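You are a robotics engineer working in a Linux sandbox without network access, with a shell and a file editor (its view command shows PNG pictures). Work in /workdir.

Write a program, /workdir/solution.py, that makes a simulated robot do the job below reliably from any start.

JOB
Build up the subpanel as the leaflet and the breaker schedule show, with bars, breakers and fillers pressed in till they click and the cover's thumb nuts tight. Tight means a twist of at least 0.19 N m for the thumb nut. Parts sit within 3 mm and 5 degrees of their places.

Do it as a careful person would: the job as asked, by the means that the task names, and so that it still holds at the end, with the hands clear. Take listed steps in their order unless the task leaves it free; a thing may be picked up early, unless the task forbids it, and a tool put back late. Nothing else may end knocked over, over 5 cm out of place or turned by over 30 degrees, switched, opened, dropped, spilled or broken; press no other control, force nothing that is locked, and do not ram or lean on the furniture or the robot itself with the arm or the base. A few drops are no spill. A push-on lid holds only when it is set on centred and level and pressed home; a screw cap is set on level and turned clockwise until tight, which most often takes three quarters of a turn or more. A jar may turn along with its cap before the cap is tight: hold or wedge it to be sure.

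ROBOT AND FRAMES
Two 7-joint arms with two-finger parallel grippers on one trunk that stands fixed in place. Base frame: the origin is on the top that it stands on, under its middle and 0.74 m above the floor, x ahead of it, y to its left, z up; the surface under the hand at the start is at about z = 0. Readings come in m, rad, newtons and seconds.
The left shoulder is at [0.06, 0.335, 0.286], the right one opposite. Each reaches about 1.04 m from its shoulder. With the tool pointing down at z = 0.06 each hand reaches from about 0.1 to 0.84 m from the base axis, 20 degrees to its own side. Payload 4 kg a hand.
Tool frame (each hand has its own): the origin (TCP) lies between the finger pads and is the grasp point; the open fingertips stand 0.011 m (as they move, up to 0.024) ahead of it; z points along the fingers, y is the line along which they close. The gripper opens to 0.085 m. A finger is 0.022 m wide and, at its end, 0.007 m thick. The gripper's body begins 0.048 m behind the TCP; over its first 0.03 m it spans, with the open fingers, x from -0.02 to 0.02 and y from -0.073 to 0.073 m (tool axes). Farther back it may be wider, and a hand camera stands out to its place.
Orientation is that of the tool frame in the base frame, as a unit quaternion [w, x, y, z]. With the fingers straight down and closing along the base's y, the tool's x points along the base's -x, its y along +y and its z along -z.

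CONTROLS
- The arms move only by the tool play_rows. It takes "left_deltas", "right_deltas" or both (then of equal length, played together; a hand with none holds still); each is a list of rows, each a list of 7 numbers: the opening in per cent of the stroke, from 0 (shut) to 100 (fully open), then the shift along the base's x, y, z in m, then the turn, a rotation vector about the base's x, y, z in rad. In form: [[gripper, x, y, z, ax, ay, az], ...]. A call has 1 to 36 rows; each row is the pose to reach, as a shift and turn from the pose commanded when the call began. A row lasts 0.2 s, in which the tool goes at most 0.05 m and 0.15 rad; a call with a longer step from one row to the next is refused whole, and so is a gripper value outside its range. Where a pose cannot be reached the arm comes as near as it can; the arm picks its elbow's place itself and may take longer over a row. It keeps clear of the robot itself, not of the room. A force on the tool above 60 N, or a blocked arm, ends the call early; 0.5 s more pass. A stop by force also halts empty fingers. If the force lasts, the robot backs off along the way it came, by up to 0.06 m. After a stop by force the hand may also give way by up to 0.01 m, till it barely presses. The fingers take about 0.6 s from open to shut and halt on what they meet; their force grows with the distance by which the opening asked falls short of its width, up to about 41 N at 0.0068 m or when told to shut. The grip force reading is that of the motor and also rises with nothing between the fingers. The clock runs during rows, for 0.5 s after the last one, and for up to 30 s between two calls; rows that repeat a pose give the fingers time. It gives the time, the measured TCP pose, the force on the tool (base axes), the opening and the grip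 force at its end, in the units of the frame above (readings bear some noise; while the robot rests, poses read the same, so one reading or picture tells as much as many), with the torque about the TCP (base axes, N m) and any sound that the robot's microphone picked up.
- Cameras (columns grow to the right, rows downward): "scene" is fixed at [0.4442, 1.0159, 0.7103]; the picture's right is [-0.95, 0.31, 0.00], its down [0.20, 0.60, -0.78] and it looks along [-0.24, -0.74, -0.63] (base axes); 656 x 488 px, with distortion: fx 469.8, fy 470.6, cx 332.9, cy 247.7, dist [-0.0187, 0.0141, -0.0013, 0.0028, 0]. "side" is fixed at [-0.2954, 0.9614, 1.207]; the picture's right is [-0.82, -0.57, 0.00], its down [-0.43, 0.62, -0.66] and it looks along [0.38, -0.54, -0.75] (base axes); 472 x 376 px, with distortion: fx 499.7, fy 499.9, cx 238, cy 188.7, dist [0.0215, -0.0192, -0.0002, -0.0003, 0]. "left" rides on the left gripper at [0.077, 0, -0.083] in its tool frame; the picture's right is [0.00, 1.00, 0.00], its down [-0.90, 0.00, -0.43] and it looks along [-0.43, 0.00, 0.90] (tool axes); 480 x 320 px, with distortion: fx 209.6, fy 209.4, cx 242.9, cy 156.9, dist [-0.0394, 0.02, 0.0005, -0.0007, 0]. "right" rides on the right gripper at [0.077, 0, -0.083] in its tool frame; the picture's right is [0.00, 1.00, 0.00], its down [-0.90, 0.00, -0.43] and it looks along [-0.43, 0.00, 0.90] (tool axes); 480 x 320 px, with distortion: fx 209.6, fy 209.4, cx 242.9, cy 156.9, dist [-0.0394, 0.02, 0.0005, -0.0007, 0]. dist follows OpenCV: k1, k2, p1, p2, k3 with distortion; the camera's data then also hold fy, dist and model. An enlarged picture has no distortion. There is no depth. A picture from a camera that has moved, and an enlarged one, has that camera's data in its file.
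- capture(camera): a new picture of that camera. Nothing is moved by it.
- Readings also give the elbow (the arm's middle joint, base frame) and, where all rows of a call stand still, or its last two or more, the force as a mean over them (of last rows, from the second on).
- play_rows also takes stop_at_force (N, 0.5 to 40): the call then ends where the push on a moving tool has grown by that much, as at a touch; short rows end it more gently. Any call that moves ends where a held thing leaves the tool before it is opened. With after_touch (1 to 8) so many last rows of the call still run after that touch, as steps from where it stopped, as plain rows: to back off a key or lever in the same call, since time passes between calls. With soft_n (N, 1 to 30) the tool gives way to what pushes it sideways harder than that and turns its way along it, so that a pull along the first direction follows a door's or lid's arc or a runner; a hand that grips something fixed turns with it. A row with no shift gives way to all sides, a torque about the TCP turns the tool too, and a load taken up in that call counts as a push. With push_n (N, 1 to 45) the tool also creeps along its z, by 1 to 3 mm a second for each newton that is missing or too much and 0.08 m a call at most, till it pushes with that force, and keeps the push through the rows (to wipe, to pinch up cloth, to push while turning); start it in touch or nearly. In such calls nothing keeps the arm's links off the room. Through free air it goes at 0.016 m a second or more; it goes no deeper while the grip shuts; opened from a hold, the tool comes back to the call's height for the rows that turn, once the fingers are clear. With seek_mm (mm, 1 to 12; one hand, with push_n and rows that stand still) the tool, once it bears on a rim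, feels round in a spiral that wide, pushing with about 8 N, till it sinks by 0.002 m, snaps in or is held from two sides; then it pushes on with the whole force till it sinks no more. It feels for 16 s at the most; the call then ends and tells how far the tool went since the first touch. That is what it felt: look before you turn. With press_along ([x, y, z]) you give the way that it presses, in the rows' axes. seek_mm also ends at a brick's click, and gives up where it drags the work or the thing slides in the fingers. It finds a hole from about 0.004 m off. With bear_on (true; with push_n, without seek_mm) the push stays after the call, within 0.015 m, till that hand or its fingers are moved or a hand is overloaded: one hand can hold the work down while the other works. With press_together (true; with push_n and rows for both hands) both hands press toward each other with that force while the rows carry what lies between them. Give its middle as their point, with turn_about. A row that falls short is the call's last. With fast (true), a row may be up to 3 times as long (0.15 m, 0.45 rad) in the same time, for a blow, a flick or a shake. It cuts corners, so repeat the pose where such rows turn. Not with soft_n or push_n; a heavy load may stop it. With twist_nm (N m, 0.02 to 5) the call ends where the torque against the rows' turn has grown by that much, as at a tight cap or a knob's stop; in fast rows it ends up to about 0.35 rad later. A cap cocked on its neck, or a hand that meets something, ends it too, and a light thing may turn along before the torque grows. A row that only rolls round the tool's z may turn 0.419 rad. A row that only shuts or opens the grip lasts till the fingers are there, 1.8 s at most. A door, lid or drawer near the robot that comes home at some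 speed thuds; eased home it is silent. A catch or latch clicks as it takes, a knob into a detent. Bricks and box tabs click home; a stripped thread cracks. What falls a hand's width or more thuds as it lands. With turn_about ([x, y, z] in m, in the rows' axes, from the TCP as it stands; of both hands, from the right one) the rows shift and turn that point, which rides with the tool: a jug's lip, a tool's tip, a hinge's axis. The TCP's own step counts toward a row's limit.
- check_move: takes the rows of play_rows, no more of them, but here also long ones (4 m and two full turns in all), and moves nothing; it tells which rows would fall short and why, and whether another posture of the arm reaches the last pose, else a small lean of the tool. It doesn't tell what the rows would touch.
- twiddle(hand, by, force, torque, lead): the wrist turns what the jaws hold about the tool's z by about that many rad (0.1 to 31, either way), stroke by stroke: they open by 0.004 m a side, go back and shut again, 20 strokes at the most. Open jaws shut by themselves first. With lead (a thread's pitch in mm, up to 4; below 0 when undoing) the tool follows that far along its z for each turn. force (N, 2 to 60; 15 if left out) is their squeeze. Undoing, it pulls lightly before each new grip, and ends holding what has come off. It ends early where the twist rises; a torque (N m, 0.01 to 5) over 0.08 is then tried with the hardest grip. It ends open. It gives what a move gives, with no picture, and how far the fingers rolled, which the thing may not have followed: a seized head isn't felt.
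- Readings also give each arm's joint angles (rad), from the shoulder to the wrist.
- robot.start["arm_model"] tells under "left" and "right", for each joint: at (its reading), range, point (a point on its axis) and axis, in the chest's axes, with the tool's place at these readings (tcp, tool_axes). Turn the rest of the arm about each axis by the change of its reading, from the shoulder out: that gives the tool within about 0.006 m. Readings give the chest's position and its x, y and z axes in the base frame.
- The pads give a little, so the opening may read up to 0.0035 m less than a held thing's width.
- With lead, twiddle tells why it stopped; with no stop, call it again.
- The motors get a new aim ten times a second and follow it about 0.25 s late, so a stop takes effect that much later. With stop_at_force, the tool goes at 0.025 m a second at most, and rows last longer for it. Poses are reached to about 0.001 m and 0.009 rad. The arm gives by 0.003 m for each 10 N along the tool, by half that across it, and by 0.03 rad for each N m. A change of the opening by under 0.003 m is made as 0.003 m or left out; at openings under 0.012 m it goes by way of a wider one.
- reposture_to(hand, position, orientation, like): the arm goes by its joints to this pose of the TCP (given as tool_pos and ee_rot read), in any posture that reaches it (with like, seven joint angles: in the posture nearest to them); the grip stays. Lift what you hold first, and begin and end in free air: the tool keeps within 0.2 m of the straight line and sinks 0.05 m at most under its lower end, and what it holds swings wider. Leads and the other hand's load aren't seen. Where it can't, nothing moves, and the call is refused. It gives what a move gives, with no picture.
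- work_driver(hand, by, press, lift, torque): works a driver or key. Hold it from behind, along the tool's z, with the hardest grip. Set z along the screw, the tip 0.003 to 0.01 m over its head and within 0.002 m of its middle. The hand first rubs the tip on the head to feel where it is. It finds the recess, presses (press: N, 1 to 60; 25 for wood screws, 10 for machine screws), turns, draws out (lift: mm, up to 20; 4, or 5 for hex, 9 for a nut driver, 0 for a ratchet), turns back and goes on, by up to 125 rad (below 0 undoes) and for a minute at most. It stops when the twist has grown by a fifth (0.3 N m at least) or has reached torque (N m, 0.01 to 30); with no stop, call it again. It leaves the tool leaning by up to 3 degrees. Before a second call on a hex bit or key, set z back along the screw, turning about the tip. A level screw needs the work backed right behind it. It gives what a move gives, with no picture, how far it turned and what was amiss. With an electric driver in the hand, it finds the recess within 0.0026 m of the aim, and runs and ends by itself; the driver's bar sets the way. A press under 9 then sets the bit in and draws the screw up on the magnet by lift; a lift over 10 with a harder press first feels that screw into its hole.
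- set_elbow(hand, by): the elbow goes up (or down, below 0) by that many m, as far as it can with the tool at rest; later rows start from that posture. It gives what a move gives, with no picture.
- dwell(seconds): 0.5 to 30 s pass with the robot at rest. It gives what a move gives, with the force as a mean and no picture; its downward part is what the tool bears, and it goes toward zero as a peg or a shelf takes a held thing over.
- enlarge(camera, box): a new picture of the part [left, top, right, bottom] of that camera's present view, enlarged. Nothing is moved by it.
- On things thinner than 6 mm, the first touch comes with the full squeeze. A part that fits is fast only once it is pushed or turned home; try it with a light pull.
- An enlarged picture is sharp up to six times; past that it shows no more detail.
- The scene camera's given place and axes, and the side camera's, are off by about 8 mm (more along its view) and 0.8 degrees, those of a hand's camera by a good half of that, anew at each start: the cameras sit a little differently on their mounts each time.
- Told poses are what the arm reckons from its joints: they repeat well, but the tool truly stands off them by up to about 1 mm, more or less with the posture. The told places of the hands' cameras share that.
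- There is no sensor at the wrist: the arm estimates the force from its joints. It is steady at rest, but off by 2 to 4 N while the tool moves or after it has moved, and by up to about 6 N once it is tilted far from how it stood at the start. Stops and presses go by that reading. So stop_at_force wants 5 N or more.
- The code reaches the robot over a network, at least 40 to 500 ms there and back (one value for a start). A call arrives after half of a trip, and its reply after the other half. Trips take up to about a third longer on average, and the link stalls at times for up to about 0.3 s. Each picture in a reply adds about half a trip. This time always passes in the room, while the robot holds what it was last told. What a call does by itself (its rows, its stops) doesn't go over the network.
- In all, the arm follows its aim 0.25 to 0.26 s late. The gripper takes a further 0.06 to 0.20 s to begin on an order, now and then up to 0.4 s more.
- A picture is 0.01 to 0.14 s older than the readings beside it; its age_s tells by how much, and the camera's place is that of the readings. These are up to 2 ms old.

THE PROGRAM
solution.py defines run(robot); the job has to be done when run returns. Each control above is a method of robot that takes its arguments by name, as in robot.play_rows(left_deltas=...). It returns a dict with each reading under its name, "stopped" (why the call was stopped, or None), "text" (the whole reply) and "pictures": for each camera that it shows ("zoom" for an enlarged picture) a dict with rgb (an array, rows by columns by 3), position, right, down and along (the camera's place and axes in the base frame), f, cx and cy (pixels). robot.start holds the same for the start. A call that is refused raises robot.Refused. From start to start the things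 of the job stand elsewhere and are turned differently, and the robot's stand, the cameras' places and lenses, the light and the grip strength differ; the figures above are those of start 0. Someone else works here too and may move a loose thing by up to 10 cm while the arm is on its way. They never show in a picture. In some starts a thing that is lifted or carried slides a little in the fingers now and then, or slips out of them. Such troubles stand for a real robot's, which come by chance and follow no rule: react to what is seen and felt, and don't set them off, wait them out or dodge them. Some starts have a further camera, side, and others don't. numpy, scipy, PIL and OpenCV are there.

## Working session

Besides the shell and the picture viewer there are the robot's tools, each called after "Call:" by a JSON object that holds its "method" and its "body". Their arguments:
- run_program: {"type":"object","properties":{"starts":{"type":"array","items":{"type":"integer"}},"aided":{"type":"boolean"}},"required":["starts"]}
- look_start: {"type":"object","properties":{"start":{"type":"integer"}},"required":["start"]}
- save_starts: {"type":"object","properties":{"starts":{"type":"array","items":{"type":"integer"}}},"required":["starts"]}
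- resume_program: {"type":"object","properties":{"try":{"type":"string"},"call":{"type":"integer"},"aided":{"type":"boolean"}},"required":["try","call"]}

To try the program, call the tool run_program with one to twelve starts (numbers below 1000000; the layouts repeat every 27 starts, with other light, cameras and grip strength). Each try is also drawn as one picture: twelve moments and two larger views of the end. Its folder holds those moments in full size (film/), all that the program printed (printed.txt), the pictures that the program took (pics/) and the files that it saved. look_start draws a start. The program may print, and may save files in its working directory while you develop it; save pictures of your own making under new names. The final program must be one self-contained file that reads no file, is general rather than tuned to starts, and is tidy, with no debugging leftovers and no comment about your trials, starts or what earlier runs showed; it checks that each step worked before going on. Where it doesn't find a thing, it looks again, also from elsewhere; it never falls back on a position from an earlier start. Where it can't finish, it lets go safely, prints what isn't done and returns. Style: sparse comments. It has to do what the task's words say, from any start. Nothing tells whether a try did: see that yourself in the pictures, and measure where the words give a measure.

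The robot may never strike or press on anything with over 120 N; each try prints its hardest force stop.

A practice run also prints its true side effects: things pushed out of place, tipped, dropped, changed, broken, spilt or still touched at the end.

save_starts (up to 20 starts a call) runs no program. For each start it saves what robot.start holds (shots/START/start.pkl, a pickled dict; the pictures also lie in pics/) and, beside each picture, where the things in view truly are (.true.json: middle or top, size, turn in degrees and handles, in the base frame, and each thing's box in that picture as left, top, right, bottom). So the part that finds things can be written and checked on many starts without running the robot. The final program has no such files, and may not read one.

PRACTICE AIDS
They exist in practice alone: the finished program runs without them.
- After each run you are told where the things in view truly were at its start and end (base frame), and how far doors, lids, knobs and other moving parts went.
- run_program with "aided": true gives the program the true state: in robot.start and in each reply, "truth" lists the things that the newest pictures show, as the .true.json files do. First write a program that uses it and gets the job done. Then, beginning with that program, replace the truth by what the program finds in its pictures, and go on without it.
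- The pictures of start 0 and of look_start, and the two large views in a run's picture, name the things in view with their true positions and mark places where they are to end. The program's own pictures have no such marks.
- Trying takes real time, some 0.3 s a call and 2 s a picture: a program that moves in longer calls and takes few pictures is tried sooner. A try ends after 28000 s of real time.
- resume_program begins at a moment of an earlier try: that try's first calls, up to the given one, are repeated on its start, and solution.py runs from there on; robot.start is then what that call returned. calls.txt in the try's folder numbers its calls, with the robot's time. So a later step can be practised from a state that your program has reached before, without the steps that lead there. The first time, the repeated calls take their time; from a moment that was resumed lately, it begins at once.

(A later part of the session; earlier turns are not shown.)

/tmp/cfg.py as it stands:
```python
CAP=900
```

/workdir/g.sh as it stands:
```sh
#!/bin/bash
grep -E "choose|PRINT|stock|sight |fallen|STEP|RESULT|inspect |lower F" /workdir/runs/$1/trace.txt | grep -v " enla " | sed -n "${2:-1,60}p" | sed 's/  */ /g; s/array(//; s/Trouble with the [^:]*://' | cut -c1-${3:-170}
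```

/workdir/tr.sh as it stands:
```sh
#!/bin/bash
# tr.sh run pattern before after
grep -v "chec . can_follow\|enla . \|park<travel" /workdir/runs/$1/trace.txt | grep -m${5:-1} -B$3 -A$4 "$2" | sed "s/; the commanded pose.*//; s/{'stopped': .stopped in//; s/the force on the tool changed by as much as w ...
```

```bash
cd /workdir; for r in runs/03[124]_*; do echo $r $(grep -o "'heard': '[^']*'" $r/trace.txt | grep -o "snap\|pop" | sort | uniq -c | tr '\n' ' ') $(grep -c "enla.*heard\|chec.*heard" $r/trace.txt); done; sed -n '815,834p' runs/034_start140/trace.txt | grep -v "enla\|chec" | sed 's/  */ /g' | cut -c1-420; tail -22 runs/034_start147/trace.txt | sed 's/  */ /g' | cut -c1-260
```

```text
runs/031_start108 12 snap 0
runs/031_start119 12 snap 0
runs/031_start124 12 snap 0
runs/031_start129 0
runs/032_start111 12 snap 0
runs/032_start115 1 pop 12 snap 0
runs/032_start121 12 snap 0
runs/032_start122 1 pop 13 snap 0
runs/032_start126 12 snap 0
runs/032_start129 0
runs/032_start132 12 snap 0
runs/032_start133 2 pop 13 snap 0
runs/034_start136 12 snap 0
runs/034_start137 12 snap 0
runs/034_start139 1 pop 13 snap 0
runs/034_start140 1 pop 12 snap 0
runs/034_start143 12 snap 0
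runs/034_start144 1 pop 12 snap 0
runs/034_start147 12 snap 0
runs/034_start150 6 pop 14 snap 0
runs/034_start152 0
runs/034_start155 12 snap 0
runs/034_start158 1 pop 13 snap 0
runs/034_start161 12 snap 0
 load moved [0. 0. 0. 0. 0. 0.] False true-est [-0.1 -1.8 -8.8] z0.127 tilt 6 yaw 90.0
 box moved [ 0.8 -1. -0.4 -0. 0. 0.1] support 0.78
689 1515s play r lower<seat<bring p[ 280.6 -346.6 172.3] F[-2. -2. -2.] w40.0 
690 1518s play r feel<lower<seat p[ 281.1 -347.5 99.8] F[-1. -2. -1.] w40.0 {'stopped': "stopped in row 16 (right hand): the force on the tool changed by as much as was asked; the commanded pose now lies on the row's line, as far along as the tool got", 'stopped in row 16 (right hand)': "the force on the tool changed by as much as was asked; the commanded pose now lies on the row's line, as far along as the tool got"
 lower False gap 12.5
691 1520s play r feel<seat<bring p[ 280.6 -348.3 129.6] F[-0. -1. -3.] w40.0 
692 1521s play r travel<reach<lower p[ 280.4 -346.3 172.8] F[-1. -1. -2.] w40.0 
 load moved [0. 0. 0. 0. 0. 0.] False true-est [ 0.8 -2.3 -9.8] z0.127 tilt 6 yaw 90.0
 box moved [ 0.2 -0.5 -0.2 -0. 0. 0. ] support 0.77
696 1524s play r lower<seat<bring p[ 281.7 -348.6 171.6] F[-2. -0. -3.] w40.0 
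697 1528s play r feel<lower<seat p[ 280.7 -348. 99.7] F[-2. -0. 2.] w40.0 {'stopped': "stopped in row 16 (right hand): the force on the tool changed by as much as was asked; the commanded pose now lies on the row's line, as far along as the tool got", 'stopped in row 16 (right hand)': "the force on the tool changed by as much as was asked; the commanded pose now lies on the row's line, as far along as the tool got"}
698 1537s play r press<lower<seat p[ 280.8 -345.9 94.1] F[-2. -3. -1.] w40.0 {'stopped': 'stopped in row 9 (right hand): it sank and bears again, or is held from two sides; the commanded pose is now the measured one', 'the right tool went since the first touch': [0.0002, 0.0021, -0.0057], 'heard': 'snap', 'stopped in row 9 (right hand)': 'it sank and bears again, or is held from two sides; the commanded pose is now t
 lower False gap 6.9
699 1538s play r feel<seat<bring p[ 280.5 -345.8 95.3] F[-2. -3. 2.] w40.0 {'stopped': "stopped in row 2 (right hand): the force on the tool changed by as much as was asked; the commanded pose now lies on the row's line, as far along as the tool got", 'heard': 'pop', 'stopped in row 2 (right hand)': "the force on the tool changed by as much as was asked; the commanded pose now lies on the row's line, as far along as 
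700 1540s play r set_grip<let_go<seat p[ 280.3 -345.8 95.3] F[-2. -2. -1.] w46.5 
701 1541s play r rise<seat<bring p[ 280.9 -345.2 193.9] F[-2. -0. -2.] w46.5 
857 2249s play r set_grip<screw_on<seat p[ 319.9 -501.3 96.1] F[ 1. 2. -2.] w36.5 
858 2250s play r rise<screw_on<seat p[ 319.2 -501.1 140.5] F[1. 1. 0.] w36.5 
859 2252s play r travel<reach<screw_on p[ 319.2 -501.5 240.3] F[1. 0. 0.] w36.5 
860 2267s repo r reposture<travel<reach p[ 319.5 -502.3 239.9] F[ 2. 1. -1.] w36.5 
861 2268s play r travel<reach<screw_on p[ 319.8 -501.7 140.9] F[ 2. 0. -1.] w36.5 
862 0s chec r can_follow<reach<screw_on 
863 2271s play r feel<screw_on<seat p[ 320.4 -502.4 95.1] F[0. 0. 0.] w36.5 
864 2337s twid r screw_on<seat<bring p[ 319.4 -500.9 91.7] F[ 1. 1. -1.] w36.5 {'fingers rolled': 17.977, 'strokes': 6}
865 2338s play r set_grip<screw_on<seat p[ 319.4 -500.9 91.7] F[ 1. 1. -1.] w36.5 
866 2340s play r rise<screw_on<seat p[ 319.3 -501.1 136.9] F[2. 0. 0.] w36.5 
867 2341s play r travel<reach<screw_on p[ 319.3 -500.2 240.2] F[ 2. 0. -1.] w36.5 
868 2356s repo r reposture<travel<reach p[ 320. -502. 240.4] F[ 3. 0. -2.] w36.5 
869 2357s play r travel<reach<screw_on p[ 319.1 -502.1 137.3] F[-1. 1. -1.] w36.5 
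870 0s chec r can_follow<reach<screw_on 
871 2360s play r feel<screw_on<seat p[ 320.8 -502.1 92.4] F[ 2. 2. -1.] w36.5 
872 2377s twid r screw_on<seat<bring p[ 320.1 -501.2 92.2] F[-0. 3. -0.] w36.5 {'stopped': 'the twist at the wrist rose to the torque asked for', 'fingers rolled': 1.937, 'strokes': 3}
873 2378s play r set_grip<screw_on<seat p[ 320.1 -501.2 92.2] F[-0. 3. -0.] w36.5 
874 2380s play r rise<seat<bring p[ 319.8 -501.1 192.8] F[ 1. 2. -1.] w36.5 
875 2383s play r travel<park p[ 118.5 -654.7 298.1] F[ 0. 1. -0.] w36.5 
 PRINT The subpanel is built up.
 cpu 243
 real 2274 1496
```

```bash
cd /workdir; ./tr.sh 034_start152 "slipped" 8 12 | cut -c1-200; ./g.sh 034_start152 '10,60p;d' ; grep "fallen " runs/034_start152/trace.txt | cut -c1-200; ./tr.sh 034_start139 "in the way" 12 3 | cut -c1-200
```

```text
184 460s play r set_grip<close<hand_over p[338.4 -25.4 162.8] F[ 2. -1. 0.] w8.1 
185 461s play l set_grip<let_go<hand_over p[375.2 33.8 157.6] F[ 0. 2. -0.] w29.6 
186 462s play l hand_over<bring<install p[422. 79.7 204.7] F[ 1. 1. -0.] w29.6 
187 467s play l travel<park<hand_over p[117.1 654.7 298.8] F[ 0. -1. 0.] w29.6 
188 469s play l travel<park<hand_over p[117.1 654.7 298.8] F[ 0. -1. 0.] w29.6 
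189 473s repo l reposture<travel<park p[117.9 654.6 300.1] F[ 1. 0. -1.] w29.6 
190 474s play l travel<park<hand_over p[117.1 655.1 300. ] F[ 1. 0. -1.] w29.6 
191 476s play r travel<reach<lower p[330.8 10.3 157.7] F[ 2. -1. 0.] w0.0 row 4 (right hand): the held thing left the tool
 lower the neutral bar slipped out of the fingers gap 93.5
 PRINT Trouble with the neutral bar: the neutral bar slipped out of the fingers
192 484s play r travel<view_from<look p[335.4 -1.9 302.1] F[-0. 0. -1.] w0.0 
193 486s play r travel<view_from<look p[335.1 -11.3 329.4] F[-0. -1. -1.] w0.0 
194 488s play r set_grip<view_from<look p[335.3 -11.3 329.2] F[-0. -1. -1.] w84.7 
196 494s play r travel<view_from<look p[335.6 -14.8 331. ] F[-1. -1. -1.] w84.7 
 stock missing {'neutral bar': 1} [('60', 191, -39, 35, 1.58)]
198 506s play r travel<view_from<look p[334.8 -13.5 330.2] F[-0. -0. -0.] w84.7 
200 512s play r travel<view_from<look p[336.9 -13.2 330.3] F[ 0. 0. -0.] w84.7 
 stock missing {'neutral bar': 1} []
204 529s repo r reposture<travel<park p[ 117.7 -654.5 299.8] F[-1. -0. 0.] w84.7 
206 538s play l travel<view_from<search_on p[358.5 203.3 306.9] F[-1. 1. -0.] w29.6 
207 541s play l travel<view_from<search_on p[334.4 18.2 308.4] F[-0. 2. -1.] w29.6 
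    fallen neutral bar 21s [15.55 90.77 15.91] up [-0.53 -0.01 -0.85] support 0.76 true-est [-1.2  1.3 -0.6] z0.015 tilt 150 yaw -180.0
    fallen neutral bar 17s [15.5  89.02 15.58] up [-0.23 -0.   -0.97] support 0.67 true-est [ 0.5  1.3 -0.3] z0.015 tilt 150 yaw -180.0
    fallen neutral bar 16s [15.75 87.03 17.33] up [-0.83  0.01 -0.56] support 0.72 true-est [ 2.5  1.5 -2.1] z0.015 tilt 150 yaw -180.0
    fallen neutral bar 22s [15.67 86.01 16.73] up [-0.92 -0.   -0.39] support 0.63 true-est [ 3.5  1.4 -1.5] z0.015 tilt 150 yaw -180.0
    fallen neutral bar 18s not found
    fallen neutral bar 16s not found
    fallen neutral bar 18s not found
    fallen neutral bar 12s not found
    fallen neutral bar 14s [15.67 86.29 16.52] up [ 0.9  -0.   -0.43] support 0.72 true-est [ 3.2  1.5 -1.3] z0.015 tilt 150 yaw -180.0
344 776s play r pick<bring<install p[ 222.2 -742.9 100.7] F[1. 2. 0.] w85.2 
345 780s play r feel<pick<bring p[ 222. -742.8 32.4] F[-1. 1. 1.] w85.2 
346 782s play r set_grip<close<pick p[ 221.9 -742.9 32.7] F[-1. 1. 1.] w76.0 
347 784s play r rise<pick<bring p[ 221.9 -743. 132.2] F[ 2. 2. -1.] w76.0 
348 789s play r travel<reach<set_down p[ 308.7 -889.1 132.8] F[1. 0. 0.] w76.0 
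349 791s play r travel<reach<set_down p[ 309. -887.8 239.5] F[ 0. 1. -1.] w76.0 
350 795s repo r reposture<travel<reach p[ 308.5 -888.2 240.5] F[-0. 0. -0.] w76.0 
351 796s play r travel<reach<set_down p[ 308.3 -887.8 131.9] F[0. 0. 1.] w76.0 
 load moved [-0.2 -0.4 0.7 0. 0.2 -0.1] True true-est [ 1.1 -0.6 -0.2] z0.134 tilt 0 yaw 180.0
354 799s play r set_down<bring<install p[ 308.5 -888.5 103.7] F[0. 0. 1.] w76.0 
355 802s play r feel<set_down<bring p[ 309. -888.5 48.5] F[-1. 1. 1.] w76.0 row 14 (right hand): TOUCH
356 804s play r rise<set_down<bring p[ 308.7 -888.2 148.3] F[-1. 2. 0.] w76.0 
 PRINT Trouble with the 60 A breaker: something is in the way of the 60 A breaker
357 810s play r travel<reach<set_down p[ 222.5 -743.5 133.1] F[-0. -0. -0.] w76.0 
 load moved [ 0.2 1.1 -0.4 -0.1 -0. -0.1] True true-est [ 0.2 -1.1 -0.8] z0.125 tilt 90 yaw -92.0
360 812s play r set_down<put_down<free_hands p[ 222.6 -744.6 101.3] F[ 0. -1. -1.] w76.0 sed: -e expression #1, char 9: extra characters after command
```

```bash
cd /workdir && wc -l parts/* && cat mk.sh dev.sh && cat parts/00_head* parts/10_shapes*
```

```text
    96 parts/00_head.py
   193 parts/10_shapes.py
   229 parts/15_view.py
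   223 parts/16_find.py
   188 parts/20_arm.py
    44 parts/25_calib.py
   103 parts/30_table.py
   104 parts/35_strays.py
   308 parts/40_plan.py
    15 parts/45_steps.py
   210 parts/50_hands.py
   158 parts/60_work.py
   230 parts/70_build.py
  2101 total
#!/bin/bash
cd /workdir; for f in parts/*.py; do cat $f; echo; echo; done > solution.py; for f in "$@"; do cat $f >> solution.py; done; python3 -m py_compile solution.py; date
#!/bin/bash
echo "RESUME=${1:-None}; LAST=${2:-17}; DROPS=${3:-None}; PROFILE=${4:-0}; SEED=${5:-0}; CAP=${6:-2400}; UNDO=${7:-0}; FIRST=${8:-0}" > /tmp/cfg.py; /workdir/mk.sh src/dev_head.py /tmp/cfg.py src/full.py
"""Builds up the subpanel: entries and bars, both breaker rows, cover, fillers and thumb nuts.

The hand cameras map the table and fit shape models to what they see. A part that cannot go
straight to its place is first stood upright or moved, the bars by way of the other hand.
Poses are 4 x 4 matrices in metres; the shapes are written in millimetres.
"""
import copy
import itertools
import math
from collections import Counter, namedtuple
from functools import cached_property, lru_cache, reduce

import cv2
import numpy as np
from scipy.ndimage import maximum_filter1d
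from scipy.optimize import least_squares
from scipy.spatial import ConvexHull
from scipy.spatial.transform import Rotation

MM = 0.001
DEG = np.pi / 180
X, Y, Z = np.eye(3)


class Trouble(Exception):
    """A step did not come out as expected; place tells where to look again."""

    def __init__(self, what, place=None):
        super().__init__(what)
        self.place = place


# ---------------------------------------------------------------- poses

def turn(vector):
    """The rotation matrix of a rotation vector."""
    x, y, z = map(float, vector)
    angle = math.hypot(x, y, z) + 1e-12
    s, c = math.sin(angle) / angle, (1 - math.cos(angle)) / angle ** 2
    return np.array([[1 - c * (y * y + z * z), c * x * y - s * z, c * x * z + s * y],
                     [c * x * y + s * z, 1 - c * (x * x + z * z), c * y * z - s * x],
                     [c * x * z - s * y, c * y * z + s * x, 1 - c * (x * x + y * y)]])


def turn_of(R):
    if np.trace(R) < -0.99:
        return Rotation.from_matrix(R).as_rotvec()
    sine = np.array([R[2, 1] - R[1, 2], R[0, 2] - R[2, 0], R[1, 0] - R[0, 1]]) / 2
    size = math.hypot(*sine) + 1e-12
    return sine * math.atan2(size, (np.trace(R) - 1) / 2) / size


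def pose(R=np.eye(3), p=(0, 0, 0)):
    T = np.eye(4)
    T[:3, :3], T[:3, 3] = R, p
    return T


def inverse(T):
    return pose(T[:3, :3].T, -T[:3, :3].T @ T[:3, 3])


def apply(T, points):
    return points @ T[:3, :3].T + T[:3, 3]


def shifted(T, by):
    return pose(T[:3, :3], T[:3, 3] + by)


def nudged(T, step, centre):
    """T after a shift step[:3] and a turn step[3:] about centre."""
    R = turn(step[3:])
    return pose(R @ T[:3, :3], centre + R @ (T[:3, 3] - centre) + step[:3])


def step_between(A, B):
    return np.concatenate([B[:3, 3] - A[:3, 3], turn_of(B[:3, :3] @ A[:3, :3].T)])


def unit(v):
    return v / np.linalg.norm(v, axis=-1, keepdims=True)


def wrap(angle):
    return (angle + np.pi) % (2 * np.pi) - np.pi


def heading(angle):
    return np.array([np.cos(angle), np.sin(angle), 0])


def frame(y, z):
    return np.stack([np.cross(y, z), y, z], 1)


# ---------------------------------------------------------------- shapes

def loft(levels, x=0, y=0, sides=4):
    """Corners of a convex solid with a (z, half x, half y) outline at each level."""
    angles = (np.arange(sides) + 0.5) * 2 * np.pi / sides
    ring = np.c_[np.cos(angles), np.sin(angles)] * (np.sqrt(2) if sides == 4 else 1)
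    return np.vstack([np.c_[ring * (a, b) + (x, y), np.full(sides, z)] for z, a, b in levels])


def block(xs, ys, zs):
    return np.array(list(itertools.product(xs, ys, zs)), float)


def drum(radius, z0, z1, x=0, y=0, sides=24):
    return loft([(z0, radius, radius), (z1, radius, radius)], x, y, sides)


def ball(points):
    """Middle and radius of a ball round the points."""
    points = points.T.copy()
    middle = (points.min(1) + points.max(1)) / 2
    return np.append(middle, math.sqrt(((points - middle[:, None]) ** 2).sum(0).max()))


class Shape:
    """A union of convex solids, with points along its edges."""

    def __init__(self, solids, spacing=2.0, most=100):
        self.solids = [solid * MM for solid in solids]
        self.corners = np.vstack(self.solids)
        self.centre, self.radius = ball(self.corners)[:3], ball(self.corners)[3]
        self.balls = np.array([ball(solid) for solid in self.solids])
        self.planes, samples = [], []
        for solid in self.solids:
            hull = ConvexHull(solid)
            self.planes.append(np.unique(hull.equations.round(6), axis=0))
            for i, neighbours in enumerate(hull.neighbors):
                for k, j in enumerate(neighbours):
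                    n1, n2 = hull.equations[[i, j], :3]
                    if i < j and n1 @ n2 < 0.9999:
                        a, b = solid[np.delete(hull.simplices[i], k)]
                        count = int(np.clip(np.linalg.norm(b - a) / (spacing * MM), 1, most))
                        samples += [(a + (b - a) * (m + 0.5) / count, unit(b - a), n1, n2)
                                    for m in range(count)]
        samples = np.array(samples)
        point, _, n1, n2 = samples.transpose(1, 0, 2)
        left, right, out = (self.contains(point + 0.15 * MM * v + 0.002 * MM * (n1 + n2))
                            for v in (n1 - n2, n2 - n1, n1 + n2))
        seam = ((left ^ right) & ~out) | (left & right)
        self.points, self.tangents, self.n1, self.n2 = samples[~seam].transpose(1, 0, 2)
        self.sharp = (self.n1 * self.n2).sum(1) < 0.5

    def joined(self, other, T):
        """This shape with another one fixed to it at T."""
        both, R = copy.copy(self), T[:3, :3]
        both.planes = self.planes + [planes @ inverse(T) for planes in other.planes]
        both.solids = self.solids + [apply(T, solid) for solid in other.solids]
        both.balls = np.array([ball(solid) for solid in both.solids])
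        both.points = np.vstack([self.points, apply(T, other.points)])
        both.sharp = np.r_[self.sharp, other.sharp]
        for name in ('tangents', 'n1', 'n2'):
            setattr(both, name, np.vstack([getattr(self, name), getattr(other, name) @ R.T]))
        return both

    def depths(self, points, eye=None):
        """For each solid near the points or their lines to eye: its faces, and how far outside them the points lie."""
        if len(points):
            around = ball(points)
            offsets, way = self.balls[:, :3] - around[:3], np.zeros(3) if eye is None else eye - around[:3]
            offsets -= np.clip(offsets @ way / (way @ way + 1e-12), 0, 1)[:, None] * way
            columns = np.vstack([points.T, np.ones(len(points))])
            for k in np.flatnonzero(np.linalg.norm(offsets, axis=1) < self.balls[:, 3] + around[3] + 3 * MM):
                yield self.planes[k], self.planes[k] @ columns

    def contains(self, points, margin=0.0):
        inside = np.zeros(len(points), bool)
        for _, depth in self.depths(points):
            inside |= depth.max(0) < margin
        return inside

    def hides(self, points, eye, margin=-0.05 * MM):
        """Which points are hidden from eye by this shape, grown by margin."""
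        hidden = np.zeros(len(points), bool)
        for planes, depth in self.depths(points, eye):
            eye_depth = planes[:, :3] @ eye + (planes[:, 3] - margin + 1e-12)
            meet, facing = (margin - depth) / eye_depth[:, None], eye_depth > 0
            hidden |= meet[~facing].max(0, initial=0) < meet[facing].min(0, initial=np.inf)
        return hidden

    def visible_edges(self, eye):
        """Indices of the edge points seen from eye, and which of them lie on an outline."""
        sight = eye - self.points
        front1, front2 = (sight * self.n1).sum(1) > 0, (sight * self.n2).sum(1) > 0
        seen = np.flatnonzero((front1 ^ front2) | (front1 & front2 & self.sharp))
        seen = seen[~self.hides(self.points[seen], eye)]
        return seen, (front1 ^ front2)[seen]


PITCH, ROW, STUD, HOLDER, NOTCH, RIM = 25.4, 39, 121, 97.9, 50, 61
STRIPS = [((slot - 2.5) * PITCH, y) for y in (-ROW, ROW) for slot in range(6)]


def breaker_solids(poles):
    wide = (poles - 1) * PITCH / 2
    half = 12.4 + wide
    feet = [loft([(0, 9.3, 32.7), (1.8, 11.1, 34.5), (6.01, 11.1, 34.5)], x)
            for x in sorted({-wide, wide})]
    body = loft([(6, half, 38), (43.8, half, 38), (45, half - 1.2, 36.8)])
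    nose = loft([(44.99, half, 20), (58, half, 20), (60, half - 2, 18)])
    toggle = block((-4.5 - wide, 4.5 + wide), (-3.9, 3.9), (59.99, 70.7))
    return feet + [body, nose, toggle]


def entry_solids():
    cheeks = [np.vstack([block((-18, 18), (4.1 * s, 6.6 * s), [0]),
                         block((-19, 19), (2.05 * s, 6.6 * s), (4, 33.7))]) for s in (-1, 1)]
    return cheeks + [block((-15, 15), (-2.06, 2.06), (6, 33.7))]


def cover_solids():
    plate = [block((77.1 * s, 132.5 * s), (-105, 105), (0, 3)) for s in (-1, 1)]
    plate += [block((-77.11, 77.11), ys, (0, 3)) for ys in ((-105, -60), (-18, 18), (60, 105))]
    holes = [drum(3.8, 2.99, 3.2, STUD * s, sides=12) for s in (-1, 1)]
    knob = loft([(2.99, 12, 12), (29, 12, 12), (31, 10, 10)], sides=24)
    return plate + holes + [block((-58, 58), (-99.8, -66.1), (2.99, 3.2)), knob]


def box_solids():
    solids = [block((-132.4, 132.4), (-104.9, 104.9), (0, 3)),
              block((-132.4, 132.4), (-104.9, -102), (2.99, RIM)),
              block((-132.4, 132.4), (102, 104.9), (2.99, 33)),
              block((-34.5, 34.5), (102, 104.9), (32.99, RIM)),
              block((-79.5, 79.5), (-80, 80), (2.99, 14.9)),
              block((-74.61, 74.61), (-4.1, 4.1), (14.89, 20))]
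    for s in (-1, 1):
        solids += [block((129.5 * s, 132.4 * s), (-102.01, 102.01), (2.99, RIM)),
                   block((65.5 * s, 132.4 * s), (102, 104.9), (32.99, RIM)),
                   block((114 * s, 129.51 * s), (-8, 8), (49, RIM)),
                   block((-79.5, 79.5), (73.9 * s, 80 * s), (14.89, 20)),
                   block((74.6 * s, 79.5 * s), (-73.91, 73.91), (14.89, 20)),
                   block((88.5 * s, 107.3 * s), (-52.4, 52.4), (2.99, 9)),
                   drum(3, RIM - 0.01, 75, STUD * s, sides=12)]
    return solids + [block((x - 4, x + 4), (y - 16, y + 16), (14.89, 15.2)) for x, y in STRIPS]


BOX = Shape(box_solids(), 4)
PAN = Shape([block((-79.5, 79.5), (-80, 80), (3, 21))], 50)
SHAPES = {
    'single': Shape(breaker_solids(1)),
    'double': Shape(breaker_solids(2)),
    'bar': Shape([loft([(0, 5.5, 48.5), (1.5, 7, 50), (16, 7, 50)]),
                  block((-4, 4), (-46, 46), (15.99, 23.5))], 1, 26),
    'entry': Shape(entry_solids(), 1),
    'filler': Shape([loft([(0, 10, 18.3), (2, 12, 20.3), (6.51, 12, 20.3)]),
                     block((-12.3, 12.3), (-23.8, 23.8), (6.5, 8.3)),
                     block((-3.9, 3.9), (-14.8, 14.8), (8.29, 22.7))], 1),
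    'nut': Shape([drum(8, 0, 5.01), drum(12.7, 5, 15, sides=48), drum(3.2, -0.1, 15.2)], 1),
    'cover': Shape(cover_solids(), 3),
}


def tip_reach(opening):
    """How far the fingertips stand ahead of the TCP."""
    return np.sqrt(0.05715 ** 2 - (opening / 2 - 0.0057) ** 2) - 0.0329


def finger_solids(opening_mm):
    inner, tip = opening_mm / 2, tip_reach(opening_mm * MM) / MM
    crank_y, crank_z = np.interp(opening_mm, (0, 85), (56, 63)), np.interp(opening_mm, (0, 85), (-62, -86))
    solids = []
    for s in (-1, 1):
        knuckle = block((-13.5, 13.5), s * (inner + np.array([19, 31])), (tip - 56, tip - 44.5))
        crank = block((-17, 17), (s * (crank_y - 6), s * (crank_y + 7)), (crank_z - 7, crank_z + 5))
        root = block((-13.5, 13.5), (s * inner, s * (inner + 14)), (tip - 50, tip - 37.5))
        solids += [block((-11, 11), (s * inner, s * (inner + 7)), (tip - 37.5, tip)),
                   block((-7.5, 7.5), (s * (inner + 7), s * (inner + 13)), (tip - 40, tip - 6.5)),
                   np.vstack([root, knuckle]), np.vstack([knuckle, crank]),
                   np.vstack([root, block((-19.5, 19.5), (s * 6, s * 20), (-82, -72))])]
    return solids


@lru_cache(None)
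def finger_shape(opening_mm):
    return Shape(finger_solids(opening_mm), 50)


@lru_cache(None)
def hand_shape(opening_mm):
    palm = np.vstack([block((-12, 12), (-22, 22), [-48]), block((-20, 20), (-42, 42), (-80, -100))])
    camera = np.vstack([block([66], (-15, 15), [-96]), block((86, 97), (-15, 15), [-88]),
                        block((38, 97), (-15, 15), [-122])])
    return Shape([palm, camera, drum(39, -310, -100, sides=10), block((-53, -28), (-20, 20), (-118, -83)),
                  block((30, 80), (-46, 46), (-166, -140))] + finger_solids(opening_mm), 6)
```

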